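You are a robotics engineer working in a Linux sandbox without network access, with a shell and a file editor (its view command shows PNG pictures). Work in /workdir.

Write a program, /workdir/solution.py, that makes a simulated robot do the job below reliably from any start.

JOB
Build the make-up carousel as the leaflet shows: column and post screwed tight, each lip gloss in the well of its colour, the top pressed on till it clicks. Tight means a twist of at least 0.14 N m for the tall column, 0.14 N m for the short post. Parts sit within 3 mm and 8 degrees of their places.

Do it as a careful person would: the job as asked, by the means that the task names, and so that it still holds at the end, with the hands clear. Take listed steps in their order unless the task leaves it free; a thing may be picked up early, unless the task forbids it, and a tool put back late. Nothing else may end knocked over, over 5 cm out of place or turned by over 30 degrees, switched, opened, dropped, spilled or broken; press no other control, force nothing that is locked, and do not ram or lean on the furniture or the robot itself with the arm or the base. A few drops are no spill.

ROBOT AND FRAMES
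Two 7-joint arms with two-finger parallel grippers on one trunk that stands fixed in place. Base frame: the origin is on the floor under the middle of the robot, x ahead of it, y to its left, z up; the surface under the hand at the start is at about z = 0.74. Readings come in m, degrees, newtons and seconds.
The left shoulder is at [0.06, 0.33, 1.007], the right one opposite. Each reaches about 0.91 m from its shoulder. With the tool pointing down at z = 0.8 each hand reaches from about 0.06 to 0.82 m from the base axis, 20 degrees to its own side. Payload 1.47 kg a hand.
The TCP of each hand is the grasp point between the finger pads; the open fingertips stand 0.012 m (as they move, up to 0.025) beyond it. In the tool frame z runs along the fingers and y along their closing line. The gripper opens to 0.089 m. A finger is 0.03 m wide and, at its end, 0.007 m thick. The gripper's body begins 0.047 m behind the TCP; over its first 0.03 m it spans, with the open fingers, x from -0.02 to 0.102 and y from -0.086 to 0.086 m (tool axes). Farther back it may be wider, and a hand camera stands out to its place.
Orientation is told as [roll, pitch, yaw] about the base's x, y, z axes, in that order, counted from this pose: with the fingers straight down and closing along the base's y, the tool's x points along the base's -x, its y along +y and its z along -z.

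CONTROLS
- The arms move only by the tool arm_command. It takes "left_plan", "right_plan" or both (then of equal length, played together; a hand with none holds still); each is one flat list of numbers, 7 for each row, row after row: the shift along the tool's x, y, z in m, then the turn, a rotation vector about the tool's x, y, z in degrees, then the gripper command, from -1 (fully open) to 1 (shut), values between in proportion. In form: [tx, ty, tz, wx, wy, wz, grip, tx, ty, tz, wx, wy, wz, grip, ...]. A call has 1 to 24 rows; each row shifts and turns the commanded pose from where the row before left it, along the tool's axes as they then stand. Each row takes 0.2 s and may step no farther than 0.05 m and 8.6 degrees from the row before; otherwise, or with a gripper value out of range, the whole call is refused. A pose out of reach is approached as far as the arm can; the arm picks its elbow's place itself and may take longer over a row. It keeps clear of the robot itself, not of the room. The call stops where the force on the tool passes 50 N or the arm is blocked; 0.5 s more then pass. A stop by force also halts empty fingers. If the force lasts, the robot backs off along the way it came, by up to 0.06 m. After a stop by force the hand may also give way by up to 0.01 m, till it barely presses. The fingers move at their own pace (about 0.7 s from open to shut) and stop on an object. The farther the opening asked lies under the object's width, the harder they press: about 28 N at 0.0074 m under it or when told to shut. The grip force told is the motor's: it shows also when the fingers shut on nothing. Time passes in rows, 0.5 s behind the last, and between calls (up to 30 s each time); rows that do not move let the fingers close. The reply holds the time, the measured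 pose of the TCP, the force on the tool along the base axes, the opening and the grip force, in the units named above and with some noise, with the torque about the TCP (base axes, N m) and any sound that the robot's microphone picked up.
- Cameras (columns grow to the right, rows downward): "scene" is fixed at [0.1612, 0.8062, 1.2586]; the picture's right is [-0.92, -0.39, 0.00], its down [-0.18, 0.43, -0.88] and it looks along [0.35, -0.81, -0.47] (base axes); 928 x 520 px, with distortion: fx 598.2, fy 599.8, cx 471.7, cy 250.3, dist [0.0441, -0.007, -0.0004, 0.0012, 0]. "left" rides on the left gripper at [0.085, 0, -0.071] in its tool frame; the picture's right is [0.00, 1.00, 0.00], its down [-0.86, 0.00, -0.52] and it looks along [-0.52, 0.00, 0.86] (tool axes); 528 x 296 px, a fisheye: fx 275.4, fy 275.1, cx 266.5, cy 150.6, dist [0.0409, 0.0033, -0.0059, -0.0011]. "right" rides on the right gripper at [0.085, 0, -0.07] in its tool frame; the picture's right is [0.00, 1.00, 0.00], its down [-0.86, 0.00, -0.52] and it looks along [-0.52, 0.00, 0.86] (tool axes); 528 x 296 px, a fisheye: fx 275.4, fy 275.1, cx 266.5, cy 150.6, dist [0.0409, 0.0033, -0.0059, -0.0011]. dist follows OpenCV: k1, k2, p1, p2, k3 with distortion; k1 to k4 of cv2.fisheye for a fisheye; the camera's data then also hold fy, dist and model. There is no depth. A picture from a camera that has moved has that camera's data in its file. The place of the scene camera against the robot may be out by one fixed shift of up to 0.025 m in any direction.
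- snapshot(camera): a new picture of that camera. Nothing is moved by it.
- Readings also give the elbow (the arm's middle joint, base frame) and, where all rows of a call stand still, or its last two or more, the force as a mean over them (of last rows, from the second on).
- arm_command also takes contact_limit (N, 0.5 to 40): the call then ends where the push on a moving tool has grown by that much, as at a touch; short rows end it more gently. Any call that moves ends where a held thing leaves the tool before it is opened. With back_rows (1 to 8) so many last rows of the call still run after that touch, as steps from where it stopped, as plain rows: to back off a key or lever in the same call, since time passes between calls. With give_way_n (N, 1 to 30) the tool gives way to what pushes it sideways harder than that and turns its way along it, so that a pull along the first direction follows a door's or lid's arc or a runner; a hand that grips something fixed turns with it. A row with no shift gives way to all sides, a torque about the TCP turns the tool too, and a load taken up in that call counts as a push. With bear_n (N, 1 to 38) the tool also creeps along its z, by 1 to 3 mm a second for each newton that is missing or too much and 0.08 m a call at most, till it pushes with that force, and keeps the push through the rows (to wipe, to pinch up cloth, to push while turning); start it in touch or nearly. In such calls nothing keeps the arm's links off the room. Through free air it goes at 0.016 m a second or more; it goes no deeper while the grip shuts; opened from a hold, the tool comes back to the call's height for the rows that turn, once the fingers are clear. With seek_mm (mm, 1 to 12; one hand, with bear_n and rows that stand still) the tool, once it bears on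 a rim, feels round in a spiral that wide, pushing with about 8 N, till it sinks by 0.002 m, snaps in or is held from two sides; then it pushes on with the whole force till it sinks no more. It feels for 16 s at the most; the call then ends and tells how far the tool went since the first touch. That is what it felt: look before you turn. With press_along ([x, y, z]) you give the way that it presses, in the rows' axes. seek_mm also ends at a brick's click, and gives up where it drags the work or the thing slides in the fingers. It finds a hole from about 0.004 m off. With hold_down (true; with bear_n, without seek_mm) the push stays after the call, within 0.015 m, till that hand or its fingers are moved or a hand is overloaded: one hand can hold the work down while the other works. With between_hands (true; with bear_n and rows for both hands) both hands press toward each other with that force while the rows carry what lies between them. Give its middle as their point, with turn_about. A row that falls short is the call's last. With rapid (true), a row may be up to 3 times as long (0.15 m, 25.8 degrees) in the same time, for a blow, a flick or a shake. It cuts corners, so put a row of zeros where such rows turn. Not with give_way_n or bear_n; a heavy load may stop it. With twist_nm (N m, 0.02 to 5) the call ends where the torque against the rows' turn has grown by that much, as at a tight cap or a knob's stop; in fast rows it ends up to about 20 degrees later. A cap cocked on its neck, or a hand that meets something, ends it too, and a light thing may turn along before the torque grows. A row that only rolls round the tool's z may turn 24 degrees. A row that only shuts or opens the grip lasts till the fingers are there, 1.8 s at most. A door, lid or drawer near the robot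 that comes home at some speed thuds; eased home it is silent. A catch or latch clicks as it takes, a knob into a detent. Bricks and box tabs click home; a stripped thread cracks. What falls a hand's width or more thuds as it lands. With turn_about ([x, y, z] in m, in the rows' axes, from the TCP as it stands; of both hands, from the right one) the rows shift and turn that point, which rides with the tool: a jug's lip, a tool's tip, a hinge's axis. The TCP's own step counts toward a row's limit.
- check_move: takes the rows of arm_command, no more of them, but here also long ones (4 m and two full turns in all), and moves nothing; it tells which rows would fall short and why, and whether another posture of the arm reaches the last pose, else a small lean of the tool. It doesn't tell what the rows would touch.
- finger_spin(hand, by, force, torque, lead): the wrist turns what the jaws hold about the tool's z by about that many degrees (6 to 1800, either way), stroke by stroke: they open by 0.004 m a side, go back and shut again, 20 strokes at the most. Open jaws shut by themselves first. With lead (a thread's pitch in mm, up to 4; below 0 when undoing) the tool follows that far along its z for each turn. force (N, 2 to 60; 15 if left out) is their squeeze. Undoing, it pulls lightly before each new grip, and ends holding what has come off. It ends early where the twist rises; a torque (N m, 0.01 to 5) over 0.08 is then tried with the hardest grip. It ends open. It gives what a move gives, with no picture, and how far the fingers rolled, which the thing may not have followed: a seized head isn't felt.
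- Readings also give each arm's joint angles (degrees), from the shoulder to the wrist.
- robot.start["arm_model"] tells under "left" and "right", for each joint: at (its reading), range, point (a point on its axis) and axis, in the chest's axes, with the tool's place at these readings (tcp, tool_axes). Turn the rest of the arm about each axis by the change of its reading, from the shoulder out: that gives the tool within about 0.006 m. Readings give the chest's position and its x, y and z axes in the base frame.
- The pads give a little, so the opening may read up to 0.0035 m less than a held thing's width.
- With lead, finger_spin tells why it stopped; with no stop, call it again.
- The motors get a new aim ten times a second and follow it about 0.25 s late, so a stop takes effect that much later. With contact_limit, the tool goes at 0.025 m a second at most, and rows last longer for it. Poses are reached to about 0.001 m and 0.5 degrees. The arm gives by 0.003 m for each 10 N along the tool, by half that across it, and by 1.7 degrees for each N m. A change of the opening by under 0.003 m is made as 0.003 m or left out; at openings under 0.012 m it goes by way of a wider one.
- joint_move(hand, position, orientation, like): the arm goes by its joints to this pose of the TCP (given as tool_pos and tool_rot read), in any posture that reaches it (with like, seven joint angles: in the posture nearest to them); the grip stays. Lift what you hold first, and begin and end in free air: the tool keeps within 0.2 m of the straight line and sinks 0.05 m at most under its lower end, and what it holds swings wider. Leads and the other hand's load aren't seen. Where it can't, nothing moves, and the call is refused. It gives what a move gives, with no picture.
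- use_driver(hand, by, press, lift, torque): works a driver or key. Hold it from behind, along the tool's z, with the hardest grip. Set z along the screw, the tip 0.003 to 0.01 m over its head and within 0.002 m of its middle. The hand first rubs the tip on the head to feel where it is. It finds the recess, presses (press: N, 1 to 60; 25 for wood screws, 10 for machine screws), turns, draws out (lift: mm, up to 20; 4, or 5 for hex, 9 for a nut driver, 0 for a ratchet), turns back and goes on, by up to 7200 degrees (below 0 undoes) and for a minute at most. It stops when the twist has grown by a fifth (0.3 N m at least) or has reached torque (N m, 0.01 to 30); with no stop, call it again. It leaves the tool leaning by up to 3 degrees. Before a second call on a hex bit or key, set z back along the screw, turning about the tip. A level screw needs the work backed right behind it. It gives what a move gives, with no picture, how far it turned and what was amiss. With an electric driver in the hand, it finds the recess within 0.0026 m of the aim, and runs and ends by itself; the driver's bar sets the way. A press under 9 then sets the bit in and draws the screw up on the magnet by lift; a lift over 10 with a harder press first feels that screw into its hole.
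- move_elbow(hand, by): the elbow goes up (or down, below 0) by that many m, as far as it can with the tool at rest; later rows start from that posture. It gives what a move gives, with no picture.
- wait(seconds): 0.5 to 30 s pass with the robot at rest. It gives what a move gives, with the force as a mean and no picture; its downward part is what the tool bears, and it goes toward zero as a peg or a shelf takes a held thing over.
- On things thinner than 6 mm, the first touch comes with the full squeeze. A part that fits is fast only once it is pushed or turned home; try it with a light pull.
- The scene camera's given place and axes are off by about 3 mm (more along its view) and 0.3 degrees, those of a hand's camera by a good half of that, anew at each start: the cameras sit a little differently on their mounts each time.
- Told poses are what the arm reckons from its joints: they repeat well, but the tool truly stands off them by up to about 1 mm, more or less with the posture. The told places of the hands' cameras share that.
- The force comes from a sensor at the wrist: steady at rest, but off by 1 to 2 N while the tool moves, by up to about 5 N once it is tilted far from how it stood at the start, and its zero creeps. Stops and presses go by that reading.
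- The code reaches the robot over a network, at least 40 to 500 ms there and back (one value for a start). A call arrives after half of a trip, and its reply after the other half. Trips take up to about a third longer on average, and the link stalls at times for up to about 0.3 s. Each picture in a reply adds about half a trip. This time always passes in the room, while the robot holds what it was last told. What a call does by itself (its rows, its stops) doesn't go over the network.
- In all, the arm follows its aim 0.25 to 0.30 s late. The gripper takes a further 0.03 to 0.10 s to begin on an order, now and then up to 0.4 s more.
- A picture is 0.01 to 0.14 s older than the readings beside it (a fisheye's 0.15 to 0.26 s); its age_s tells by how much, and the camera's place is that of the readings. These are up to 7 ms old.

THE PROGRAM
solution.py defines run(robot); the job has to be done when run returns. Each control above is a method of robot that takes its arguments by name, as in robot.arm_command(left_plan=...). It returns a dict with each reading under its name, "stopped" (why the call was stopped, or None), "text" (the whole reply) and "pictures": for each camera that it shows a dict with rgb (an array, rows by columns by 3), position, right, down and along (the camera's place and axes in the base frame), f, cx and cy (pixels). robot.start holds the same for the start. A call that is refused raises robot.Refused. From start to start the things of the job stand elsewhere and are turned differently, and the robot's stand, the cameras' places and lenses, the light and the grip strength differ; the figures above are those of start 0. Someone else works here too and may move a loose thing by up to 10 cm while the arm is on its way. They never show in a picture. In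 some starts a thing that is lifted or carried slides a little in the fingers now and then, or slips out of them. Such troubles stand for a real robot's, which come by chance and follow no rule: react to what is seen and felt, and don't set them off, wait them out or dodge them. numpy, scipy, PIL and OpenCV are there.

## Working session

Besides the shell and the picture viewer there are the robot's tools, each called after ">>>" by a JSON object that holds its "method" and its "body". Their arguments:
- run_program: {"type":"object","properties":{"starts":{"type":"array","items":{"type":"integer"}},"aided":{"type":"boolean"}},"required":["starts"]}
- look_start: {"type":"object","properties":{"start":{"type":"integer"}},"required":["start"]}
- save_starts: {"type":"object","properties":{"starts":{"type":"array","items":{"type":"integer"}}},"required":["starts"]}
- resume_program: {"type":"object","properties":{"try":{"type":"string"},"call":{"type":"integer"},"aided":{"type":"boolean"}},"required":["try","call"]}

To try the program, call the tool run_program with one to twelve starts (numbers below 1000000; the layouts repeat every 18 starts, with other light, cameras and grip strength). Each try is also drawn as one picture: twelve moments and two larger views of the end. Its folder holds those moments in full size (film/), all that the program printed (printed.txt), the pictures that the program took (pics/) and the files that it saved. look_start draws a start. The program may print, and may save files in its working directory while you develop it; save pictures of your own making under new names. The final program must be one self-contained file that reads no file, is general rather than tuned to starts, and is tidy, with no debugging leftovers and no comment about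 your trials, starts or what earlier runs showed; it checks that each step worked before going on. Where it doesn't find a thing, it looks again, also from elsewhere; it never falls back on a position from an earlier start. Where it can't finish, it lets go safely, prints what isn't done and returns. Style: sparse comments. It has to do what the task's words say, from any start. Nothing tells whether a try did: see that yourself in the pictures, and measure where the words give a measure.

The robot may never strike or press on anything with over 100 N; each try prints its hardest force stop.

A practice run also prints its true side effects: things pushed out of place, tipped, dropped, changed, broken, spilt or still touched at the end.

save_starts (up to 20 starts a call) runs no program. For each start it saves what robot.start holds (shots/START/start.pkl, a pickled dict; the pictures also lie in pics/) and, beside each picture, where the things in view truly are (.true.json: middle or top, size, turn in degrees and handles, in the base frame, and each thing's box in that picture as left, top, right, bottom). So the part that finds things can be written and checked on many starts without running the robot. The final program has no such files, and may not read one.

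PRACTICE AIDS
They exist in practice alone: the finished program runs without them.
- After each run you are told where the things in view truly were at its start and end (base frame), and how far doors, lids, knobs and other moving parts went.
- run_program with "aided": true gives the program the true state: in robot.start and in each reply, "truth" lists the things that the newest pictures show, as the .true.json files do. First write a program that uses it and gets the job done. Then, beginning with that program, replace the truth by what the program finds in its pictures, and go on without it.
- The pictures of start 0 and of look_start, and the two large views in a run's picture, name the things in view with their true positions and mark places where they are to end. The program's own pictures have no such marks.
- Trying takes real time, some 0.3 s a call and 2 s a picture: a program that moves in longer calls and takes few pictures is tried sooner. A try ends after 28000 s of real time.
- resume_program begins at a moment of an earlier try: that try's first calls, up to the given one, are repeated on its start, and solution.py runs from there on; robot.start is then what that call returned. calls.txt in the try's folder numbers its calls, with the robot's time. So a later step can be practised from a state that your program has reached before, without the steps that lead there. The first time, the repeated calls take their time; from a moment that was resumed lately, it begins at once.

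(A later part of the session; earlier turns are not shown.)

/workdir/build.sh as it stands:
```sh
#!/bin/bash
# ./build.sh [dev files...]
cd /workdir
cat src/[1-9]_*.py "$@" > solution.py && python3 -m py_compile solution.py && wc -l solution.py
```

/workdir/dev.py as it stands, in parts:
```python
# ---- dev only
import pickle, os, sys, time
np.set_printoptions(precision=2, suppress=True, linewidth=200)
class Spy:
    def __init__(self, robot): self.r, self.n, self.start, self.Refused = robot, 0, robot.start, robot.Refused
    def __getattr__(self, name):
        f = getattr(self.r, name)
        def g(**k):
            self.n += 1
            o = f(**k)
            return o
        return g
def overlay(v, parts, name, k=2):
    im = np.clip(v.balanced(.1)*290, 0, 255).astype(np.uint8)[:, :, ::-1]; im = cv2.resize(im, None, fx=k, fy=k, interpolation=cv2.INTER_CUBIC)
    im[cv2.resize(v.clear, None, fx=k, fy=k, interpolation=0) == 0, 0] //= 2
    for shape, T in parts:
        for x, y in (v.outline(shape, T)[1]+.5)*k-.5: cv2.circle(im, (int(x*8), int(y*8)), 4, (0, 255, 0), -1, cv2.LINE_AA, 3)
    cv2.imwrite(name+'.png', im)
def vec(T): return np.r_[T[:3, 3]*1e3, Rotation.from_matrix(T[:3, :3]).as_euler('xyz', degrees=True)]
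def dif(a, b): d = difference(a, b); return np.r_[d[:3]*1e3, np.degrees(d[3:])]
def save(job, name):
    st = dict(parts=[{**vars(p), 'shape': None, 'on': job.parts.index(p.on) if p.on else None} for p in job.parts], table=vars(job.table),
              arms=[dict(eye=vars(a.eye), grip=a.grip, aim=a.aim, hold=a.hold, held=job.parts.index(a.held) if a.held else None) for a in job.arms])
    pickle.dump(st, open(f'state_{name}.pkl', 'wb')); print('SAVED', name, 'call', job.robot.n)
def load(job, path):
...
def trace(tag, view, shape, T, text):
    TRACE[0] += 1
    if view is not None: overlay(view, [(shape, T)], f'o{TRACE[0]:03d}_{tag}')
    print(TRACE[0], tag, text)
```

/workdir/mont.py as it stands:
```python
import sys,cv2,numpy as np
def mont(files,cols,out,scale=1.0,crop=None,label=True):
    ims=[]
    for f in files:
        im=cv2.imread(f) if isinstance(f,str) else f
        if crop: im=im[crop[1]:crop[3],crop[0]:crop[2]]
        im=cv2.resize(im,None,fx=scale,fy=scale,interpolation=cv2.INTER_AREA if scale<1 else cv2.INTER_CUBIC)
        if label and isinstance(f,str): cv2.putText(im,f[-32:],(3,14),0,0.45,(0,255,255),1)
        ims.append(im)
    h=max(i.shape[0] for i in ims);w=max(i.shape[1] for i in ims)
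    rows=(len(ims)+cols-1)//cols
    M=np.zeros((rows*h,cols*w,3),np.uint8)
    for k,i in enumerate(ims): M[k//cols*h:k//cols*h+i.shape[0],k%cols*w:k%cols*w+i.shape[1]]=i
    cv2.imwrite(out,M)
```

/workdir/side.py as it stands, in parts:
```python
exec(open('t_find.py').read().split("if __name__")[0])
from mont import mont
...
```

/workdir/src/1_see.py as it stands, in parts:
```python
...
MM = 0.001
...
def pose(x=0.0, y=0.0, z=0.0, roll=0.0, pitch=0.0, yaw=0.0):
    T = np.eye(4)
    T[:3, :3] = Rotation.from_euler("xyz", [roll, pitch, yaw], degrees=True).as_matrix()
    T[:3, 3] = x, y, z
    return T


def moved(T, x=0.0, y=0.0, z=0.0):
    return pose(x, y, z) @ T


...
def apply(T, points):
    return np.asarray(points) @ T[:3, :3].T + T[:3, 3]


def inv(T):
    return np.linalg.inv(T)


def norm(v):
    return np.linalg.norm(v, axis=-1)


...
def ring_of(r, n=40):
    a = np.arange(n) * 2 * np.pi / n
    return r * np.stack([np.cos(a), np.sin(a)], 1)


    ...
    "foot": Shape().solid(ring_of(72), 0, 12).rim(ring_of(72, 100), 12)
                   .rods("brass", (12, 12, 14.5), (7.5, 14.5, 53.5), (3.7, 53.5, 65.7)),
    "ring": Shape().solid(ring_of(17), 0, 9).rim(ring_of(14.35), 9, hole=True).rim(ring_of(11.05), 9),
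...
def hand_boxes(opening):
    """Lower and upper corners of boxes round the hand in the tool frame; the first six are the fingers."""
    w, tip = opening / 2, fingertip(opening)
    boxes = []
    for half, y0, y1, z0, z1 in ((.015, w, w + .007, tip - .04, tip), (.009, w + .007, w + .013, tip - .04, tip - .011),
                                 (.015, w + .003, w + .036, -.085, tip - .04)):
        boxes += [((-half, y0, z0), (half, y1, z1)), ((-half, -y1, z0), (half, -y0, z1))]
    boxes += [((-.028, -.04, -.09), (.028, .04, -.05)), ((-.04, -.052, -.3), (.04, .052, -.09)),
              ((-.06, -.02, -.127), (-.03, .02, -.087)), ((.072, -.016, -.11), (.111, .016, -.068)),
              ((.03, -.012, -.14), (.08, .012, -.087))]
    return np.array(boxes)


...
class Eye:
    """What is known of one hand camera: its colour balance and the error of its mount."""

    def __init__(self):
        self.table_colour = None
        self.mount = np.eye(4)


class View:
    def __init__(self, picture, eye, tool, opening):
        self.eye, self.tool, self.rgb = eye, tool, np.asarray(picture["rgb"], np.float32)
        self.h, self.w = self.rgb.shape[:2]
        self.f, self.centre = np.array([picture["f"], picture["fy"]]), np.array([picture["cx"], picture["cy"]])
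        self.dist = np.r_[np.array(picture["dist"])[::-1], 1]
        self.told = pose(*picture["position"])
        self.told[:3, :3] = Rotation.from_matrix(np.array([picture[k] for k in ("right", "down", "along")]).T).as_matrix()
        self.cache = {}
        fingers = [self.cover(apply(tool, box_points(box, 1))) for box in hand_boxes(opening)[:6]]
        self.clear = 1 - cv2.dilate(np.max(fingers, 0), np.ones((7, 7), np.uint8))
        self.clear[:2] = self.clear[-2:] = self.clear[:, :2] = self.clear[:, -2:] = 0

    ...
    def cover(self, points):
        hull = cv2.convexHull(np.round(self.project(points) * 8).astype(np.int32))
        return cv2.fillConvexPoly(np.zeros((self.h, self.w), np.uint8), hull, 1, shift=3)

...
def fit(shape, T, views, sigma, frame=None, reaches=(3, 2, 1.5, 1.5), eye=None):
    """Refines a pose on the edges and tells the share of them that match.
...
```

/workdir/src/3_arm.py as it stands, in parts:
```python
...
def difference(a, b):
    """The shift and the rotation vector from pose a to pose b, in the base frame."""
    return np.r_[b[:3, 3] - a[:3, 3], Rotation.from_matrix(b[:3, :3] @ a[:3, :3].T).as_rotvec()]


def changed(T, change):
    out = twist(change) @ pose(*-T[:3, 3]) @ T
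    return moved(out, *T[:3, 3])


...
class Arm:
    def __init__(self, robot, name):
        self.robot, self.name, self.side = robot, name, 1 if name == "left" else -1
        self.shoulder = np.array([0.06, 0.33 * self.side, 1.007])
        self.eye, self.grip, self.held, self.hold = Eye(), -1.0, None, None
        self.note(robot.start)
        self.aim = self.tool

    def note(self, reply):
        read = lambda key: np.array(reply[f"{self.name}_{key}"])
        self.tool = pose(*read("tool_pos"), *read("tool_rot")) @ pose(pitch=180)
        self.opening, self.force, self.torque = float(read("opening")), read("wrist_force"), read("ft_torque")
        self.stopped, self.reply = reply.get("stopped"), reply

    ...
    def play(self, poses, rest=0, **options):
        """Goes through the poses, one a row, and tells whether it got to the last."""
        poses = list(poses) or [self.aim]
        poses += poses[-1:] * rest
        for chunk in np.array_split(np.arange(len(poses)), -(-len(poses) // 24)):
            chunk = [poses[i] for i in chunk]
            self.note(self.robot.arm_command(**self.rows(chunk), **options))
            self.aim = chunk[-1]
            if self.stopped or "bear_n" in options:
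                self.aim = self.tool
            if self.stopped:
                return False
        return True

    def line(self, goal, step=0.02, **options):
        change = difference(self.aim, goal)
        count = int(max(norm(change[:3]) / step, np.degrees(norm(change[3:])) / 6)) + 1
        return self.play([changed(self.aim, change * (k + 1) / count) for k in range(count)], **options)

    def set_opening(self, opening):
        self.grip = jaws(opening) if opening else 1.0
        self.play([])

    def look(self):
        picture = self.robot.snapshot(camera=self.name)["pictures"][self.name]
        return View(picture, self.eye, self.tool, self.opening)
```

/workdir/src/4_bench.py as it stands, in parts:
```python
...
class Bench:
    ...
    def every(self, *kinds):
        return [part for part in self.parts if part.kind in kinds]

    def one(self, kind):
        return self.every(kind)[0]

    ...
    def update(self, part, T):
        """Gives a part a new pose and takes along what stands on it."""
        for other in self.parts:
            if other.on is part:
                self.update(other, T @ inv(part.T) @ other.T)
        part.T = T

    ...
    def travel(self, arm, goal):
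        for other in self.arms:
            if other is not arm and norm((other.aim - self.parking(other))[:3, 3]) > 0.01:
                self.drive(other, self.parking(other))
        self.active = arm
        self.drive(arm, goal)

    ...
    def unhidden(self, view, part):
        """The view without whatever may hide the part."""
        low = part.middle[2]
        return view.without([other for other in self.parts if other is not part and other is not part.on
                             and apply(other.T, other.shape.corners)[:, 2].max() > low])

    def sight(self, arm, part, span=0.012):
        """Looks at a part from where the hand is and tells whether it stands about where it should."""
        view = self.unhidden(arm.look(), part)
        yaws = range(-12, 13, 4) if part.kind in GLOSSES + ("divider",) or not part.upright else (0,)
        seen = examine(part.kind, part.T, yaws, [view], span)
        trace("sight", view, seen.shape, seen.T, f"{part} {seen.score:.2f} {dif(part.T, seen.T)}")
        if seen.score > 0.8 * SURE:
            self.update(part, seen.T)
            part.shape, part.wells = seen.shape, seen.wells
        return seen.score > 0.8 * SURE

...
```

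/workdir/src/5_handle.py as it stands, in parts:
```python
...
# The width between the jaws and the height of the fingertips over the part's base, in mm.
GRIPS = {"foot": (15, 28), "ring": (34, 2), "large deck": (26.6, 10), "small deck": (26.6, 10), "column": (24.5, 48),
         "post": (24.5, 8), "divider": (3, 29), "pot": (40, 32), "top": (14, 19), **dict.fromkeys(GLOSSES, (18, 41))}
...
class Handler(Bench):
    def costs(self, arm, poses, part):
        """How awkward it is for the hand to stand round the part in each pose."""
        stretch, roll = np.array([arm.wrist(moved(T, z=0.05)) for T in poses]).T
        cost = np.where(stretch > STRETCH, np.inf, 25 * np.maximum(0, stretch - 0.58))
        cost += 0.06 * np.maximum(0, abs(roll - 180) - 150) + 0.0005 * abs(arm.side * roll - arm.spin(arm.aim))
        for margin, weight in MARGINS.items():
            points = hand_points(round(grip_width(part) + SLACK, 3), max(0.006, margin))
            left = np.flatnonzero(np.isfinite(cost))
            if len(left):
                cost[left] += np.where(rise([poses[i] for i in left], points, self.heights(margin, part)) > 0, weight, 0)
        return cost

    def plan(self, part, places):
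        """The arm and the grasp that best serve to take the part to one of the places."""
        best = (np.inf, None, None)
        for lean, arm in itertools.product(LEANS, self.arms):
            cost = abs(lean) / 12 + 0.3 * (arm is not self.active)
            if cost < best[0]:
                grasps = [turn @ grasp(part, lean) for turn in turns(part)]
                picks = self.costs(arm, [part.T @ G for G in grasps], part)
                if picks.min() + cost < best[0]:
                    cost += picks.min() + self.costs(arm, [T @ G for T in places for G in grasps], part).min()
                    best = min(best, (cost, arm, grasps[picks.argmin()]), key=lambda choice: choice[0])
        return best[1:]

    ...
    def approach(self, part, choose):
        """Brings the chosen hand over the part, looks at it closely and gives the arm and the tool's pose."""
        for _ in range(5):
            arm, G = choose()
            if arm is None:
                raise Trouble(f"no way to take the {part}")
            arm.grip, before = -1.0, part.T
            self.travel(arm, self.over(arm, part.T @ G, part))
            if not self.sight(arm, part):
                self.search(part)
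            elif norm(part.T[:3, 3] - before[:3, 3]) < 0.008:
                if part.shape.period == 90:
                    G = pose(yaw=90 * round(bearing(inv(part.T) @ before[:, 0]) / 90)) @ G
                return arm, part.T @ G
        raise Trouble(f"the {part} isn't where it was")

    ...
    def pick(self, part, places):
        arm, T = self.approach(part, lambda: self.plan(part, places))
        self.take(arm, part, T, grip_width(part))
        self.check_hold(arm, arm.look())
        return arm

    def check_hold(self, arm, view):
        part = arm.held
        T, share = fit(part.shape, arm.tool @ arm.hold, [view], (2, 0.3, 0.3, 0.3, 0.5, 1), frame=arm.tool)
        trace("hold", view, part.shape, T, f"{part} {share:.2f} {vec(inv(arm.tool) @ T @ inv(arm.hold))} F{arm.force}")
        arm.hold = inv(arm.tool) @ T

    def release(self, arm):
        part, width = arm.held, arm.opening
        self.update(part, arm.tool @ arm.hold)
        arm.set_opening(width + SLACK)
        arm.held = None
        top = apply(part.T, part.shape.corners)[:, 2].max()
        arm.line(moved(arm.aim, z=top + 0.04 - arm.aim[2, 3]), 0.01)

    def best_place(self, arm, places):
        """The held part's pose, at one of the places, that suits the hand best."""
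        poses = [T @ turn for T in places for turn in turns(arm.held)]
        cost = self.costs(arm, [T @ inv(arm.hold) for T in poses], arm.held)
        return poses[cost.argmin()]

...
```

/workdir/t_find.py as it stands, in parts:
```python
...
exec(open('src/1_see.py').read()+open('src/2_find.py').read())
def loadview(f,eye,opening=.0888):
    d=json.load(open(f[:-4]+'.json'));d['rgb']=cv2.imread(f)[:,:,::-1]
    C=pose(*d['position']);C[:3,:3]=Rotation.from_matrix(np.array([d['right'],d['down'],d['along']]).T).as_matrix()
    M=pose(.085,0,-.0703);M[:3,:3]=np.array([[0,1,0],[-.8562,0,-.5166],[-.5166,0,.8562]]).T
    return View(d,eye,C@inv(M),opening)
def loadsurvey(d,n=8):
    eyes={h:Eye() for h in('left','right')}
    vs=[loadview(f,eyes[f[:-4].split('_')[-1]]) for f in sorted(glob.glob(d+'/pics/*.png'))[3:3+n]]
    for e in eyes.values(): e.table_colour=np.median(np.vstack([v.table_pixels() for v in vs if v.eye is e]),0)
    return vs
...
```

View /workdir/v/a.png

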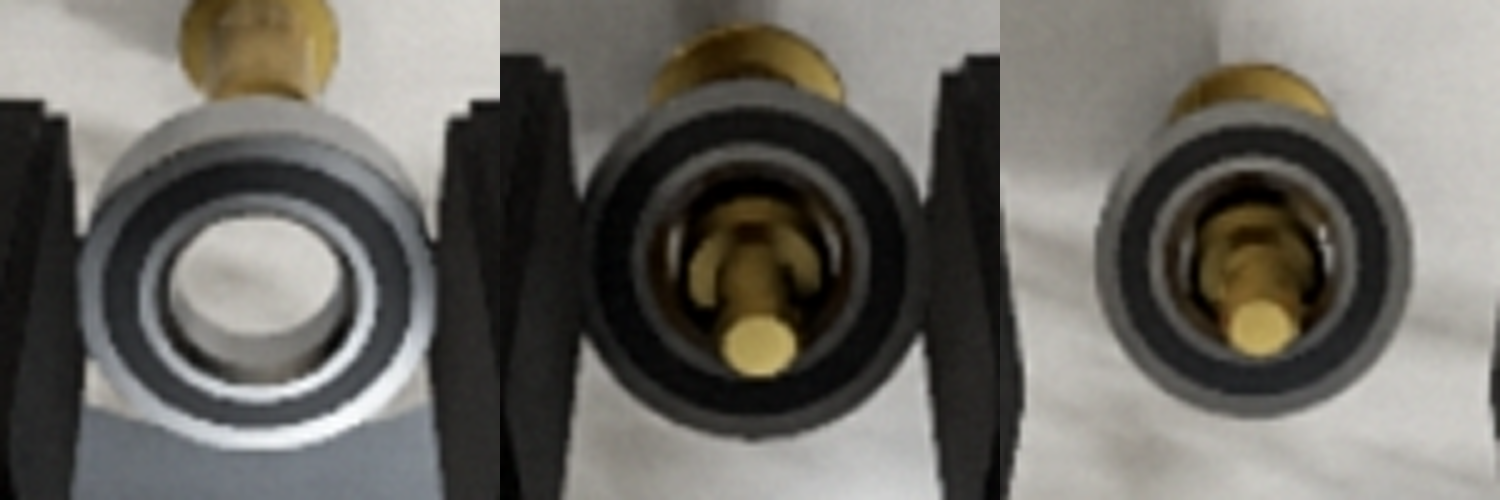

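```bash
cd /workdir
python3 - <<'E'
s=open('/workdir/src/1_see.py').read()
s=s.replace('''((.03, -.012, -.14), (.08, .012, -.087))]''','''((.03, -.012, -.14), (.08, .012, -.087)), ((-.11, -.11, -.3), (.11, .11, -.2))]''')
open('/workdir/src/1_see.py','w').write(s)
s=open('/workdir/src/5_handle.py').read()
s=s.replace("25 * np.maximum(0, stretch - 0.58)","20 * np.maximum(0, stretch - 0.6)").replace("abs(lean) / 12","abs(lean) / 8").replace('"ring": (34, 2)','"ring": (34, 1.2)')
s=s.replace("(2, 0.3, 0.3, 0.3, 0.5, 1)","(2, 0.3, 0.3, 0.3, 3, 1)")
s=s.replace('''f"{part} {share:.2f} {vec(inv(arm.tool) @ T @ inv(arm.hold))} F{arm.force}")''','''f"{part} {share:.2f} {dif(arm.hold, inv(arm.tool) @ T)} F{arm.force[2]}")''')
open('/workdir/src/5_handle.py','w').write(s)
s=open('/workdir/dev.py').read()
s=s.replace("im[cv2.resize(v.clear, None, fx=k, fy=k, interpolation=0) == 0, 0] //= 2","m = cv2.resize(v.clear, None, fx=k, fy=k, interpolation=0); im[cv2.morphologyEx(m, cv2.MORPH_GRADIENT, np.ones((2, 2), np.uint8)) > 0] = (255, 0, 0)")
s=s.replace("precision=2","precision=1")
open('/workdir/dev.py','w').write(s)
E
cat >> dev.py <<'E'
def probe(b, arm, goal, z0, z1, offsets, limit=2, step=.0006):
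    for dx, dy in offsets:
        g = goal @ pose(dx*MM, dy*MM)
        arm.line(moved(g, z=z0), .005); pre = (inv(goal) @ arm.tool)[:3, 3]*1e3
        ok = arm.line(moved(g, z=z1), step, contact_limit=limit)
        print((dx, dy), 'pre', pre[:2], 'IN ' if ok else 'HIT', (inv(goal) @ arm.tool)[:2, 3]*1e3, 'z%.1f' % dif(goal, arm.tool)[2], 'F', arm.force)
        arm.line(moved(arm.aim, z=z0-(arm.aim-goal)[2, 3]), .005)
E
cat > x.py <<'E'
def run(robot):
    b = Handler(Spy(robot)); load(b, '007_start0/state_foot.pkl')
    foot = b.one('foot')
    ring = min(b.every('ring'), key=lambda p: p.T[1,3])
    seat = lambda: foot.T @ pose(z=.0145)
    arm = b.pick(ring, [seat()])
    rel = inv(foot.T) @ b.best_place(arm, [seat()])
    goal = lambda: foot.T @ rel @ inv(arm.hold)
    b.travel(arm, moved(goal(), z=.06))
    v = arm.look(); b.check_hold(arm, v); b.update(ring, arm.tool @ arm.hold)
    b.sight(arm, foot)
    probe(b, arm, goal(), .042, .035, [(0,0),(0,1),(0,-1),(0,2),(0,-2),(0,1.5),(0,-1.5)])
    b.check_hold(arm, arm.look())
    probe(b, arm, goal(), .042, .035, [(1,0),(-1,0),(2,0),(-2,0)])
    b.check_hold(arm, arm.look())
    arm.line(moved(goal(), z=.042))
    arm.line(moved(goal(), z=.035), .0006, contact_limit=2)
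    arm.line(moved(goal(), z=-.003), .002, contact_limit=3)
    print(dif(goal(), arm.tool), arm.force, arm.stopped)
    b.release(arm); b.update(ring, seat()); ring.on = foot
    b.sight(arm, foot)
    save(b, 'ring')
E
./build.sh dev.py x.py
```

```text
1079 solution.py
```

>>> {"method": "resume_program", "body": {"try": "007_start0", "call": 74}}

```text
start 0: the program ran to its end; ended at 271 s after 52 calls; force stops 0; side effects: none; picture: runs/009_start0/film.png
truly, at the start (base frame, m): carousel foot middle [0.654, -0.098, 0.773], turned 70.0 degrees; bearing ring middle [0.729, 0.044, 0.744], turned 96.0 degrees; bearing ring middle [0.515, -0.083, 0.744], turned 84.0 degrees; divider middle [0.428, 0.28, 0.768], turned -90.0 degrees; brush pot middle [0.696, 0.21, 0.763], turned 48.0 degrees; divider middle [0.461, 0.28, 0.768], turned -90.0 degrees; brush pot middle [0.637, 0.05, 0.763], turned -124.0 degrees; divider middle [0.5, 0.28, 0.768], turned -90.0 degrees; brush pot middle [0.58, 0.331, 0.763], turned -92.0 degrees; divider middle [0.536, 0.28, 0.768], turned -90.0 degrees; brush pot middle [0.455, 0.426, 0.763], turned -126.0 degrees; lip gloss middle [0.574, -0.476, 0.771], turned -118.0 degrees; lip gloss middle [0.538, -0.555, 0.771], turned -88.0 degrees; lip gloss middle [0.827, -0.445, 0.771], turned 4.0 degrees; lip gloss middle [0.43, -0.131, 0.771], turned 28.0 degrees; large deck middle [0.48, 0.12, 0.754], turned -80.0 degrees
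truly, at the end (base frame, m): carousel foot middle [0.551, -0.076, 0.773], turned 101.0 degrees; bearing ring middle [0.729, 0.044, 0.744], turned 96.0 degrees; bearing ring middle [0.551, -0.075, 0.76], turned 115.0 degrees; divider middle [0.428, 0.28, 0.768], turned -90.0 degrees; brush pot middle [0.696, 0.21, 0.763], turned 48.0 degrees; divider middle [0.461, 0.28, 0.768], turned -90.0 degrees; brush pot middle [0.637, 0.05, 0.763], turned -124.0 degrees; divider middle [0.5, 0.28, 0.768], turned -90.0 degrees; brush pot middle [0.58, 0.331, 0.763], turned -92.0 degrees; divider middle [0.536, 0.28, 0.768], turned -90.0 degrees; brush pot middle [0.455, 0.426, 0.763], turned -126.0 degrees; lip gloss middle [0.574, -0.476, 0.771], turned -118.0 degrees; lip gloss middle [0.538, -0.555, 0.771], turned -88.0 degrees; lip gloss middle [0.619, -0.359, 0.771], turned 28.0 degrees; large deck middle [0.48, 0.12, 0.754], turned -80.0 degrees; small deck middle [0.456, -0.275, 0.754], turned 33.0 degrees
1 sight ring 0.94 [ 0.9 -0.8  0.  -0.  -0.   0. ]
2 took right 0.0336 [-0.1  0.1 -0.3] [   0.7    0.    27.  -179.8   -0.1  135.2]
3 hold ring 0.96 [-0.3  0.3 -0.2 -0.1 -0.6  0. ] F-0.1
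4 hold ring 0.96 [ 0.2 -0.4 -0.1  0.1  0.2 -0.1] F0.0
5 sight foot 0.85 [ 0.   0.  -0.   0.  -0.  -0.6]
(0, 0) pre [0.5 0.2] IN  [ 0.5 -0.2] z34.9 F [ 0.  -0.5 -0.1]
(0, 1) pre [0.  1.1] HIT [-0.1  0.6] z36.9 F [ 0.1 -0.4  0.5]
(0, -1) pre [ 0.5 -1.6] IN  [-0.3 -0.8] z35.6 F [0.8 0.1 0.2]
(0, 2) pre [0.5 2. ] HIT [0.3 1.8] z38.5 F [-0.3 -0.8  0.8]
(0, -2) pre [ 0.5 -1.7] IN  [ 0.6 -1.3] z34.4 F [ 0.3  0.5 -0.1]
(0, 1.5) pre [0.2 1.4] HIT [0.2 1.2] z38.0 F [ 0.  -0.5  0.2]
(0, -1.5) pre [ 0.  -1.3] IN  [-0.  -0.9] z34.7 F [-0.3 -0.1 -0.1]
6 hold ring 0.95 [ 0.2  0.2 -0.1 -0.1 -0.3  0. ] F-0.5
(1, 0) pre [1.9 0.4] HIT [1.2 0.3] z37.0 F [-0.3 -0.6  0.2]
(-1, 0) pre [ 0.3 -0.2] HIT [-0.4 -0. ] z36.7 F [-0.4 -0.2  0. ]
(2, 0) pre [ 2.  -0.4] HIT [ 1.3 -0.6] z37.4 F [ 0.5 -0.4  0.6]
(-2, 0) pre [-0.2 -0.1] HIT [-0.5  0.2] z37.3 F [-0.5 -0.2  0.2]
7 hold ring 0.95 [-0.   0.3 -0.1 -0.1  0.2  0. ] F-0.3
[0.4 0.2 1.8 0.2 0.2 0.3] [0.1 0.  0.9] stopped in row 20 (right hand): the force on the tool changed by as much as was asked; the commanded pose now lies on the row's line, as far along as the tool got
8 sight foot 0.67 [-0.4 -0.   0.   0.  -0.  -1. ]
SAVED ring call 52
```

```bash
cd /workdir
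python3 - <<'E'
import re
def sub(f,a,b,n=1):
    s=open(f).read();assert s.count(a)>=1,(f,a);open(f,'w').write(s.replace(a,b))
open('/workdir/ed.py','w').write('''def sub(f,a,b):
    f='/workdir/'+f;s=open(f).read();assert s.count(a)==1,(f,s.count(a),a);open(f,'w').write(s.replace(a,b))
def cut(f,a,b,new):
    f='/workdir/'+f;s=open(f).read();i=s.index(a);j=s.index(b,i+1) if b else len(s);open(f,'w').write(s[:i]+new+s[j:])
''')
import sys;sys.path.insert(0,'/workdir')
from ed import *
sub('src/1_see.py','(12, 12, 14.5), (7.5, 14.5, 53.5)','(12, 12, 16), (7.5, 16, 53.5)')
sub('src/1_see.py','''class View:
    def __init__(self, picture, eye, tool, opening):
        self.eye, self.tool, self.rgb = eye, tool, np.asarray(picture["rgb"], np.float32)''','''def camera_pose(picture):
    T = pose(*picture["position"])
    T[:3, :3] = Rotation.from_matrix(np.array([picture[key] for key in ("right", "down", "along")]).T).as_matrix()
    return T


class View:
    def __init__(self, picture, eye, opening):
        self.eye, self.rgb = eye, np.asarray(picture["rgb"], np.float32)''')
cut('src/1_see.py','        self.told = pose(*picture','        self.cache = {}','''        self.told = camera_pose(picture)
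        self.tool = self.told @ eye.tool
''')
sub('src/1_see.py','self.cover(apply(tool, box_points','self.cover(apply(self.tool, box_points')
sub('src/1_see.py','''    def __init__(self):
        self.table_colour = None
''','''    def __init__(self, picture, tool):
        self.tool = inv(camera_pose(picture)) @ tool
        self.table_colour = None
''')
sub('src/3_arm.py','''        self.eye, self.grip, self.held, self.hold = Eye(), -1.0, None, None
        self.note(robot.start)
        self.aim = self.tool
''','''        self.grip, self.held, self.hold = -1.0, None, None
        self.note(robot.start)
        self.aim, self.eye = self.tool, Eye(robot.start["pictures"][name], self.tool)
''')
sub('src/3_arm.py','''        return View(picture, self.eye, self.tool, self.opening)''','''        view = View(picture, self.eye, self.opening)
        self.tool = view.tool
        return view''')
sub('src/3_arm.py','''            self.aim = chunk[-1]
            if self.stopped or "bear_n" in options:
                self.aim = self.tool
            if self.stopped:
                return False
''','''            if self.stopped and "on the row's line" in self.stopped:
                way = [changed(a, difference(a, b) * k / 20) for a, b in zip([self.aim] + chunk, chunk) for k in range(21)]
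                self.aim = min(way, key=lambda T: norm(difference(T, self.tool) * [1, 1, 1, .05, .05, .05]))
            else:
                self.aim = self.tool if self.stopped or "bear_n" in options else chunk[-1]
            if self.stopped:
                return False
''')
sub('src/3_arm.py','''    def set_opening(''','''    def settle(self, goal, within=0.0004):
        """Goes to a pose and makes up for the joints' sticking."""
        self.line(goal, 0.005)
        for _ in range(5):
            miss = difference(self.tool, goal)
            if norm(miss[:2]) < within:
                break
            aim = changed(self.aim, 0.7 * miss)
            self.play([moved(aim, z=0.003), aim])

    def lower(self, z, step, limit):
        """Goes straight down till the TCP is at z, and tells whether it got there without a touch."""
        return self.line(moved(self.aim, z=z - self.tool[2, 3]), step, contact_limit=limit)

    def set_opening(''')
sub('t_find.py','''    return View(d,eye,C@inv(M),opening)''','''    eye.tool=inv(M)
    return View(d,eye,opening)''')
sub('t_find.py',"def loadview","def newEye():\n    e=Eye.__new__(Eye);e.mount=np.eye(4);e.table_colour=None;return e\ndef loadview")
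sub('t_find.py',"{h:Eye() for","{h:newEye() for")
sub('src/5_handle.py','''        T, share = fit(part.shape, arm.tool @ arm.hold, [view], (2, 0.3, 0.3, 0.3, 3, 1), frame=arm.tool)''','''        T, share = fit(part.shape, arm.tool @ arm.hold, [view], (2, 0.3, 0.3, 0.3, 3, 1), frame=arm.tool)
        self.update(part, T)''')
sub('src/4_bench.py','''    def sight(self, arm, part, span=0.012):
        """Looks at a part from where the hand is and tells whether it stands about where it should."""
        view = self.unhidden(arm.look(), part)
''','''    def sight(self, view, part, span=0.012):
        """Measures a part anew and tells whether it stands about where it should."""
        view = self.unhidden(view, part)
''')
sub('src/5_handle.py','self.sight(arm, part)','self.sight(arm.look(), part)')
E
cat > src/6_job.py <<'E'


# ---------------------------------------------------------------- the job

SEARCH = [(0, 0), (0, 0), *ring_of(1.3, 6), *ring_of(2.6, 12)]


class Job(Handler):
    def insert(self, arm, goal, lead, entry):
        """Lowers the held part to its seat. It can first touch at the height lead; its close fit begins at entry."""
        home = goal[2, 3]
        arm.line(moved(goal, z=lead + 0.003), 0.005)
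        if lead > entry and not arm.lower(home + entry + 0.002, 0.002, 4):
            trace("lead", None, None, None, f"{dif(goal, arm.tool)}")
            return False
        for x, y in SEARCH:
            arm.settle(moved(goal @ pose(x * MM, y * MM), z=entry + 0.002))
            pre = (inv(goal) @ arm.tool)[:2, 3] * 1e3
            arm.lower(home + entry - 0.005, 0.0007, 4)
            trace("try", None, None, None, f"{x:.1f} {y:.1f} pre{pre} at{(inv(goal) @ arm.tool)[:2, 3] * 1e3} z{dif(goal, arm.tool)[2]:.1f} F{arm.force} {'HIT' if arm.stopped else ''}")
            if arm.tool[2, 3] < home + entry - 0.0035:
                arm.lower(home - 0.003, 0.002, 6)
                trace("home", None, None, None, f"{dif(goal, arm.tool)} F{arm.force} {'HIT' if arm.stopped else ''}")
                return abs(arm.tool[2, 3] - home) < 0.002
        return False
E
cat > x.py <<'E'
def run(robot):
    b = Job(Spy(robot)); load(b, '009_start0/state_ring.pkl')
    foot, deck, col = b.one('foot'), b.one('large deck'), b.one('column')
    seat = lambda: foot.T @ pose(z=.025)
    arm = b.pick(deck, [seat()])
    rel = inv(foot.T) @ b.best_place(arm, [seat()])
    goal = lambda: foot.T @ rel @ inv(arm.hold)
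    b.travel(arm, moved(goal() @ pose(-.02, .16*arm.side), z=.06))
    v = arm.look(); b.check_hold(arm, v); b.sight(v, foot)
    b.travel(arm, moved(goal(), z=.055))
    print(b.insert(arm, goal(), .041, .0285))
    b.release(arm); deck.on = foot
    b.sight(arm.look(), deck)
    print(vec(deck.T), vec(foot.T))
    save(b, 'deck')
    seat = lambda: deck.T @ pose(z=.029)
    arm = b.pick(col, [seat()])
    rel = inv(deck.T) @ b.best_place(arm, [seat()])
    goal = lambda: deck.T @ rel @ inv(arm.hold)
    b.travel(arm, moved(goal(), z=.03))
    v = arm.look(); b.check_hold(arm, v); b.sight(v, deck)
    save(b, 'col')
    probe(b, arm, goal(), .015, -.002, [(0,0),(0,1),(0,-1),(1,0),(-1,0),(0,2),(0,-2),(2,0),(-2,0)], 4, .001)
    b.check_hold(arm, arm.look())
E
./build.sh dev.py x.py; tail -1 runs/009_start0/calls.txt
```

```text
1132 solution.py
126 271.0 s snapshot
```

>>> {"method": "resume_program", "body": {"try": "009_start0", "call": 126}}

```text
start 0: the program crashed; ended at 271 s after 0 calls; force stops 0; side effects: none; picture: runs/010_start0/film.png
truly, at the start (base frame, m): carousel foot middle [0.654, -0.098, 0.773], turned 70.0 degrees; bearing ring middle [0.729, 0.044, 0.744], turned 96.0 degrees; bearing ring middle [0.515, -0.083, 0.744], turned 84.0 degrees; divider middle [0.428, 0.28, 0.768], turned -90.0 degrees; brush pot middle [0.696, 0.21, 0.763], turned 48.0 degrees; divider middle [0.461, 0.28, 0.768], turned -90.0 degrees; brush pot middle [0.637, 0.05, 0.763], turned -124.0 degrees; divider middle [0.5, 0.28, 0.768], turned -90.0 degrees; brush pot middle [0.58, 0.331, 0.763], turned -92.0 degrees; divider middle [0.536, 0.28, 0.768], turned -90.0 degrees; brush pot middle [0.455, 0.426, 0.763], turned -126.0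 degrees; lip gloss middle [0.574, -0.476, 0.771], turned -118.0 degrees; lip gloss middle [0.538, -0.555, 0.771], turned -88.0 degrees; lip gloss middle [0.827, -0.445, 0.771], turned 4.0 degrees; lip gloss middle [0.43, -0.131, 0.771], turned 28.0 degrees; large deck middle [0.48, 0.12, 0.754], turned -80.0 degrees
truly, at the end (base frame, m): carousel foot middle [0.551, -0.076, 0.773], turned 101.0 degrees; bearing ring middle [0.729, 0.044, 0.744], turned 96.0 degrees; bearing ring middle [0.551, -0.075, 0.76], turned 115.0 degrees; divider middle [0.428, 0.28, 0.768], turned -90.0 degrees; brush pot middle [0.696, 0.21, 0.763], turned 48.0 degrees; divider middle [0.461, 0.28, 0.768], turned -90.0 degrees; brush pot middle [0.637, 0.05, 0.763], turned -124.0 degrees; divider middle [0.5, 0.28, 0.768], turned -90.0 degrees; brush pot middle [0.58, 0.331, 0.763], turned -92.0 degrees; divider middle [0.536, 0.28, 0.768], turned -90.0 degrees; brush pot middle [0.455, 0.426, 0.763], turned -126.0 degrees; lip gloss middle [0.574, -0.476, 0.771], turned -118.0 degrees; lip gloss middle [0.538, -0.555, 0.771], turned -88.0 degrees; lip gloss middle [0.619, -0.359, 0.771], turned 28.0 degrees; large deck middle [0.48, 0.12, 0.754], turned -80.0 degrees; small deck middle [0.456, -0.275, 0.754], turned 33.0 degrees
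Traceback (most recent call last):
  File "solution.py", line 1110, in run
    b = Job(Spy(robot)); load(b, '009_start0/state_ring.pkl')
  File "solution.py", line 763, in __init__
    self.robot, self.arms = robot, [Arm(robot, "left"), Arm(robot, "right")]
                                    ~~~^^^^^^^^^^^^^^^
  File "solution.py", line 672, in __init__
    self.aim, self.eye = self.tool, Eye(robot.start["pictures"][name], self.tool)
                                        ~~~~~~~~~~~~~~~~~~~~~~~^^^^^^
KeyError: 'left'
```

```bash
cd /workdir && python3 - <<'E'
from ed import *
sub('dev.py',"    def __init__(self, robot): self.r, self.n, self.start, self.Refused = robot, 0, robot.start, robot.Refused\n",'''    def __init__(self, robot):
        self.r, self.n, self.start, self.Refused = robot, 0, dict(robot.start), robot.Refused
        if len(self.start.get('pictures', {})) < 3:
            self.start['pictures'] = {h: self.snapshot(camera=h)['pictures'][h] for h in ('left', 'right')}
''')
sub('dev.py',"print('SAVED', name, 'call', job.robot.n)","print('SAVED', name, 'call +', job.robot.n)")
E
./build.sh dev.py x.py
```

```text
1135 solution.py
```

>>> {"method": "resume_program", "body": {"try": "009_start0", "call": 126}}

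```text
start 0: the program ran to its end; ended at 416 s after 66 calls; force stops 0; side effects: ut car column is still touched; picture: runs/011_start0/film.png
truly, at the start (base frame, m): carousel foot middle [0.654, -0.098, 0.773], turned 70.0 degrees; bearing ring middle [0.729, 0.044, 0.744], turned 96.0 degrees; bearing ring middle [0.515, -0.083, 0.744], turned 84.0 degrees; divider middle [0.428, 0.28, 0.768], turned -90.0 degrees; brush pot middle [0.696, 0.21, 0.763], turned 48.0 degrees; divider middle [0.461, 0.28, 0.768], turned -90.0 degrees; brush pot middle [0.637, 0.05, 0.763], turned -124.0 degrees; divider middle [0.5, 0.28, 0.768], turned -90.0 degrees; brush pot middle [0.58, 0.331, 0.763], turned -92.0 degrees; divider middle [0.536, 0.28, 0.768], turned -90.0 degrees; brush pot middle [0.455, 0.426, 0.763], turned -126.0 degrees; lip gloss middle [0.574, -0.476, 0.771], turned -118.0 degrees; lip gloss middle [0.538, -0.555, 0.771], turned -88.0 degrees; lip gloss middle [0.827, -0.445, 0.771], turned 4.0 degrees; lip gloss middle [0.43, -0.131, 0.771], turned 28.0 degrees; large deck middle [0.48, 0.12, 0.754], turned -80.0 degrees
truly, at the end (base frame, m): carousel foot middle [0.548, -0.074, 0.773], turned 99.0 degrees; bearing ring middle [0.729, 0.044, 0.744], turned 96.0 degrees; divider middle [0.428, 0.28, 0.768], turned -90.0 degrees; brush pot middle [0.696, 0.21, 0.763], turned 48.0 degrees; divider middle [0.461, 0.28, 0.768], turned -90.0 degrees; brush pot middle [0.637, 0.05, 0.763], turned -124.0 degrees; divider middle [0.5, 0.28, 0.768], turned -90.0 degrees; brush pot middle [0.58, 0.331, 0.763], turned -92.0 degrees; divider middle [0.536, 0.28, 0.768], turned -90.0 degrees; brush pot middle [0.455, 0.426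, 0.763], turned -126.0 degrees; lip gloss middle [0.574, -0.476, 0.771], turned -118.0 degrees; lip gloss middle [0.538, -0.555, 0.771], turned -88.0 degrees; lip gloss middle [0.827, -0.445, 0.771], turned 4.0 degrees; lip gloss middle [0.619, -0.359, 0.771], turned 28.0 degrees; large deck middle [0.548, -0.074, 0.779], turned -126.0 degrees; small deck middle [0.456, -0.275, 0.754], turned 33.0 degrees
1 sight large deck 0.91 [-0.   0.1 -0.   0.   0.  -0. ]
2 took left 0.0280 [0.3 0.2 0. ] [  -0.3    0.1   35.1 -179.8   -0.  -149.7]
3 hold large deck 0.85 [-0.2  0.3 -0.1 -0.  -0.1  0. ] F-1.9
4 hold large deck 0.86 [ 0.  -0.   0.   0.  -0.1 -0. ] F-2.2
5 sight foot 0.79 [-0.2 -1.1  0.  -0.  -0.  -2.8]
6 try 0.0 0.0 pre[-0.   0.2] at[-0.4  0.9] z25.7 F[ 0.4 -0.1 -1.8] HIT
7 try 0.0 0.0 pre[0. 0.] at[-0.4  0.7] z23.3 F[-0.8  1.9 -1.3] 
8 home [ 0.4  0.3  0.  -0.6 -0.2  0.1] F[0.5 0.5 0.1] HIT
True
9 sight large deck 0.75 [-0.4  0.1 -0.   0.  -0.  -0.2]
[551.1 -76.1 765.   -0.3  -0.5 -33.7] [551.  -76.2 740.   -0.   -0.   26.3]
SAVED deck call + 25
10 sight column 0.72 [ 2.  -2.   0.   0.   0.   1.1]
11 took right 0.0248 [0.1 0.1 0.2] [  -0.6   -0.    74.3 -179.9   -0.    90. ]
12 hold column 0.52 [-0.1  0.6  0.  -0.2  0.1 -0.1] F-0.8
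13 hold column 0.57 [ 0.2  0.1 -0.1 -0.1  0.7  0.3] F-0.8
14 sight large deck 0.86 [ 0.1  0.2 -0.   0.   0.  -0.1]
SAVED col call + 38
(0, 0) pre [-0.3  0.3] HIT [-2.8  0.1] z3.2 F [ 0.8 -2.   0.1]
(0, 1) pre [-1.5  1. ] HIT [-1.7  1. ] z9.8 F [-0.9 -0.4 -0.1]
(0, -1) pre [-1.  -0.9] HIT [-0.5 -0.5] z8.1 F [-0.4  0.4 -0.1]
(1, 0) pre [-0.9  0.3] HIT [-0.6  0.1] z8.2 F [-0.4  0.3  0.1]
(-1, 0) pre [-2.3  0.2] HIT [-2.6  0.7] z10.0 F [0.1 0.2 0.4]
(0, 2) pre [-2.   1.8] HIT [-2.  2.] z10.1 F [-0.1  0.1  0.3]
(0, -2) pre [-2.  -1.6] HIT [-1.4 -0.8] z8.7 F [0.  0.9 0.2]
(2, 0) pre [-0.6  0. ] HIT [-0.5  0.2] z8.0 F [-0.2 -0.4 -0.1]
(-2, 0) pre [-4.3 -0. ] HIT [-4.7  0.4] z10.1 F [0.3 0.3 0.1]
15 hold column 0.46 [ 1.4 -0.3  0.   0.1  2.2 -0.2] F-1.2
```

```bash
cd /workdir && python3 - <<'E'
from ed import *
sub('dev.py',"            return o\n",'''            with open('log.txt', 'a') as fl:
                opt = {a: (len(b)//7 if 'plan' in a else b) for a, b in k.items()}
                h = k.get('hand', 'left' if 'left_plan' in k else 'right')
                extra = [l for l in o['text'].split('\\n') if not re.match(r'(left|right)_|chest|time|(left|right) joints allow', l)]
                print(self.n, name, opt, *([o['time']] + [o[f'{h}_{x}'] for x in ('tool_pos', 'tool_rot', 'wrist_force', 'ft_torque', 'opening', 'joint angles')] + extra if 'time' in o and name != 'snapshot' else extra if name == 'check_move' else []), file=fl)
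            return o
''')
sub('dev.py',"import pickle,","import re, pickle,")
E
cat > x.py <<'E'
def run(robot):
    b = Job(Spy(robot)); load(b, '011_start0/state_col.pkl')
    foot, deck, col = b.one('foot'), b.one('large deck'), b.one('column')
    arm = b.arms[1]
    goal = moved(arm.aim, *(deck.T@pose(z=.029) - arm.aim@arm.hold)[:3,3])
    print(vec(goal))
    arm.settle(moved(goal, z=.015))
    for z in range(14, 0, -1):
        ok = arm.line(moved(goal, z=z*MM), .0006, contact_limit=4)
        print(z, ok, dif(goal, arm.tool), arm.force, arm.torque*100)
        if not ok: break
    b.check_hold(arm, arm.look())
    save(b, 'on')
E
./build.sh dev.py x.py
```

```text
1129 solution.py
```

>>> {"method": "resume_program", "body": {"try": "011_start0", "call": 164}}

```text
start 0: the program ran to its end; ended at 385 s after 18 calls; force stops 0; side effects: ut car column is still touched; picture: runs/012_start0/film.png
truly, at the start (base frame, m): carousel foot middle [0.654, -0.098, 0.773], turned 70.0 degrees; bearing ring middle [0.729, 0.044, 0.744], turned 96.0 degrees; bearing ring middle [0.515, -0.083, 0.744], turned 84.0 degrees; divider middle [0.428, 0.28, 0.768], turned -90.0 degrees; brush pot middle [0.696, 0.21, 0.763], turned 48.0 degrees; divider middle [0.461, 0.28, 0.768], turned -90.0 degrees; brush pot middle [0.637, 0.05, 0.763], turned -124.0 degrees; divider middle [0.5, 0.28, 0.768], turned -90.0 degrees; brush pot middle [0.58, 0.331, 0.763], turned -92.0 degrees; divider middle [0.536, 0.28, 0.768], turned -90.0 degrees; brush pot middle [0.455, 0.426, 0.763], turned -126.0 degrees; lip gloss middle [0.574, -0.476, 0.771], turned -118.0 degrees; lip gloss middle [0.538, -0.555, 0.771], turned -88.0 degrees; lip gloss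 middle [0.827, -0.445, 0.771], turned 4.0 degrees; lip gloss middle [0.43, -0.131, 0.771], turned 28.0 degrees; large deck middle [0.48, 0.12, 0.754], turned -80.0 degrees
truly, at the end (base frame, m): carousel foot middle [0.551, -0.076, 0.773], turned 100.0 degrees; bearing ring middle [0.729, 0.044, 0.744], turned 96.0 degrees; divider middle [0.428, 0.28, 0.768], turned -90.0 degrees; brush pot middle [0.696, 0.21, 0.763], turned 48.0 degrees; divider middle [0.461, 0.28, 0.768], turned -90.0 degrees; brush pot middle [0.637, 0.05, 0.763], turned -124.0 degrees; divider middle [0.5, 0.28, 0.768], turned -90.0 degrees; brush pot middle [0.58, 0.331, 0.763], turned -92.0 degrees; divider middle [0.536, 0.28, 0.768], turned -90.0 degrees; brush pot middle [0.455, 0.426, 0.763], turned -126.0 degrees; lip gloss middle [0.574, -0.476, 0.771], turned -118.0 degrees; lip gloss middle [0.538, -0.555, 0.771], turned -88.0 degrees; large deck middle [0.551, -0.076, 0.779], turned -124.0 degrees; small deck middle [0.456, -0.275, 0.754], turned 33.0 degrees; tall column middle [0.551, -0.076, 0.857], turned -56.0 degrees; short post middle [0.426, -0.065, 0.753], turned 156.0 degrees
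[ 550.   -74.7  868.2 -179.6    0.7  131.2]
14 True [ 0.5  0.1 14.1 -0.1 -0.   0.1] [-0.1  0.1 -1.1] [-4. -2.  1.]
13 True [ 0.3  0.  12.6 -0.1 -0.   0.1] [-0.2 -0.1 -0.9] [ 0. -3.  1.]
12 True [ 0.4  0.1 12.5 -0.1 -0.   0.1] [-0.1 -0.1 -1. ] [ 1. -1.  1.]
11 True [ 0.5  0.1 11.  -0.1 -0.   0.1] [ 0.1  0.1 -1.1] [-3.  2.  1.]
10 True [ 0.5  0.2 10.8 -0.1 -0.   0.1] [-0.2  0.1 -1. ] [-3. -3.  1.]
9 True [ 0.3  0.1  9.7 -0.1 -0.   0.1] [-0.1 -0.1 -1. ] [ 1. -1.  1.]
8 True [ 0.4  0.2  7.9 -0.1 -0.1  0.1] [-0.1 -0.2 -0.3] [ 0. -2.  2.]
7 True [ 0.4  0.2  7.9 -0.1 -0.1  0.1] [ 0.1 -0.2  0.1] [-4.  1.  2.]
6 True [ 0.7 -0.3  6.2 -0.1 -0.1  0.1] [-0.1 -0.1 -0.8] [-3. -4.  2.]
5 True [ 0.8 -0.3  5.7 -0.1 -0.   0.1] [ 0.  -0.2 -0.7] [ 0. -1.  2.]
4 True [ 1.2 -1.3  3.1 -0.1 -0.   0. ] [ 1.2 -0.9 -1.7] [-3.  1.  1.]
3 True [ 1.2 -1.2  3.1 -0.1 -0.   0. ] [ 0.7 -2.5 -0.4] [-5.  7.  1.]
2 True [ 1.2 -1.2  3.1 -0.1 -0.   0. ] [-0.4 -2.9  1.6] [-8.  7.  2.]
1 True [ 1.3 -1.1  3.1 -0.1 -0.   0.1] [-1.  -3.1  3.2] [-12.   9.   3.]
1 hold column 0.59 [ 0.7 -0.  -0.   0.   0.3  0.1] F3.2
SAVED on call + 18
```

```bash
cd /workdir && cut -c1-330 runs/012_start0/log.txt | tail -22; python3 -c "
from mont import mont
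import glob
mont([f'runs/011_start0/{n}.png' for n in ('o005_sight','o010_sight','o013_hold','o014_sight')],2,'v/a.png',0.8)
"
```

```text
1 snapshot {'camera': 'left'}
2 snapshot {'camera': 'right'}
3 arm_command {'right_plan': 4} 363.8 [0.5502, -0.0747, 0.8832] [-0.5, -0.8, -48.7] [0.0, 0.3, -1.0] [-0.05, 0.0, 0.02] 0.0248 [59.6, 24.9, -36.3, 103.8, 16.2, 57.0, -114.4]
4 arm_command {'right_plan': 2, 'contact_limit': 4} 365.2 [0.5505, -0.0746, 0.8823] [-0.4, -0.8, -48.7] [-0.1, 0.1, -1.1] [-0.04, -0.02, 0.01] 0.0248 [59.5, 25.0, -36.3, 103.8, 16.3, 56.8, -114.5]
5 arm_command {'right_plan': 2, 'contact_limit': 4} 366.6 [0.5503, -0.0747, 0.8808] [-0.4, -0.8, -48.7] [-0.2, -0.1, -0.9] [0.0, -0.03, 0.01] 0.0248 [59.5, 25.1, -36.2, 103.9, 16.3, 56.7, -114.5]
6 arm_command {'right_plan': 2, 'contact_limit': 4} 368.1 [0.5504, -0.0746, 0.8807] [-0.4, -0.8, -48.7] [-0.1, -0.1, -1.0] [0.01, -0.01, 0.01] 0.0248 [59.5, 25.1, -36.2, 103.9, 16.3, 56.6, -114.5]
7 arm_command {'right_plan': 2, 'contact_limit': 4} 369.5 [0.5505, -0.0746, 0.8792] [-0.4, -0.8, -48.7] [0.1, 0.1, -1.1] [-0.03, 0.02, 0.01] 0.0248 [59.4, 25.2, -36.1, 104.0, 16.4, 56.4, -114.6]
8 arm_command {'right_plan': 2, 'contact_limit': 4} 371.0 [0.5505, -0.0745, 0.879] [-0.4, -0.8, -48.7] [-0.2, 0.1, -1.0] [-0.03, -0.03, 0.01] 0.0248 [59.4, 25.3, -36.1, 104.1, 16.4, 56.4, -114.6]
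9 arm_command {'right_plan': 2, 'contact_limit': 4} 372.4 [0.5503, -0.0746, 0.8779] [-0.4, -0.8, -48.7] [-0.1, -0.1, -1.0] [0.01, -0.01, 0.01] 0.0248 [59.4, 25.3, -36.0, 104.1, 16.5, 56.3, -114.6]
10 arm_command {'right_plan': 2, 'contact_limit': 4} 373.9 [0.5504, -0.0745, 0.8761] [-0.4, -0.9, -48.7] [-0.1, -0.2, -0.3] [0.0, -0.02, 0.02] 0.0248 [59.3, 25.4, -35.9, 104.2, 16.6, 56.0, -114.7]
11 arm_command {'right_plan': 2, 'contact_limit': 4} 375.4 [0.5504, -0.0745, 0.8761] [-0.4, -0.9, -48.7] [0.1, -0.2, 0.1] [-0.04, 0.01, 0.02] 0.0248 [59.3, 25.5, -35.9, 104.2, 16.5, 56.0, -114.7]
12 arm_command {'right_plan': 2, 'contact_limit': 4} 376.9 [0.5507, -0.075, 0.8744] [-0.4, -0.9, -48.7] [-0.1, -0.1, -0.8] [-0.03, -0.04, 0.02] 0.0248 [59.2, 25.6, -35.9, 104.3, 16.7, 55.8, -114.8]
13 arm_command {'right_plan': 2, 'contact_limit': 4} 378.3 [0.5508, -0.075, 0.8739] [-0.4, -0.8, -48.7] [0.0, -0.2, -0.7] [0.0, -0.01, 0.02] 0.0248 [59.2, 25.6, -35.8, 104.4, 16.7, 55.7, -114.8]
14 arm_command {'right_plan': 2, 'contact_limit': 4} 379.7 [0.5512, -0.076, 0.8713] [-0.4, -0.8, -48.8] [1.2, -0.9, -1.7] [-0.03, 0.01, 0.01] 0.0248 [59.0, 25.9, -35.7, 104.5, 16.9, 55.4, -115.0]
15 arm_command {'right_plan': 2, 'contact_limit': 4} 381.2 [0.5512, -0.0759, 0.8713] [-0.4, -0.8, -48.8] [0.7, -2.5, -0.4] [-0.05, 0.07, 0.01] 0.0248 [58.9, 25.9, -35.7, 104.5, 16.9, 55.4, -115.0]
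16 arm_command {'right_plan': 2, 'contact_limit': 4} 382.6 [0.5512, -0.0759, 0.8713] [-0.4, -0.8, -48.8] [-0.4, -2.9, 1.6] [-0.08, 0.07, 0.02] 0.0248 [58.9, 25.9, -35.7, 104.4, 16.9, 55.4, -115.0]
17 arm_command {'right_plan': 2, 'contact_limit': 4} 384.1 [0.5513, -0.0758, 0.8713] [-0.4, -0.8, -48.7] [-1.0, -3.1, 3.2] [-0.12, 0.09, 0.03] 0.0248 [58.9, 25.9, -35.7, 104.4, 16.9, 55.5, -115.0]
18 snapshot {'camera': 'right'}
```

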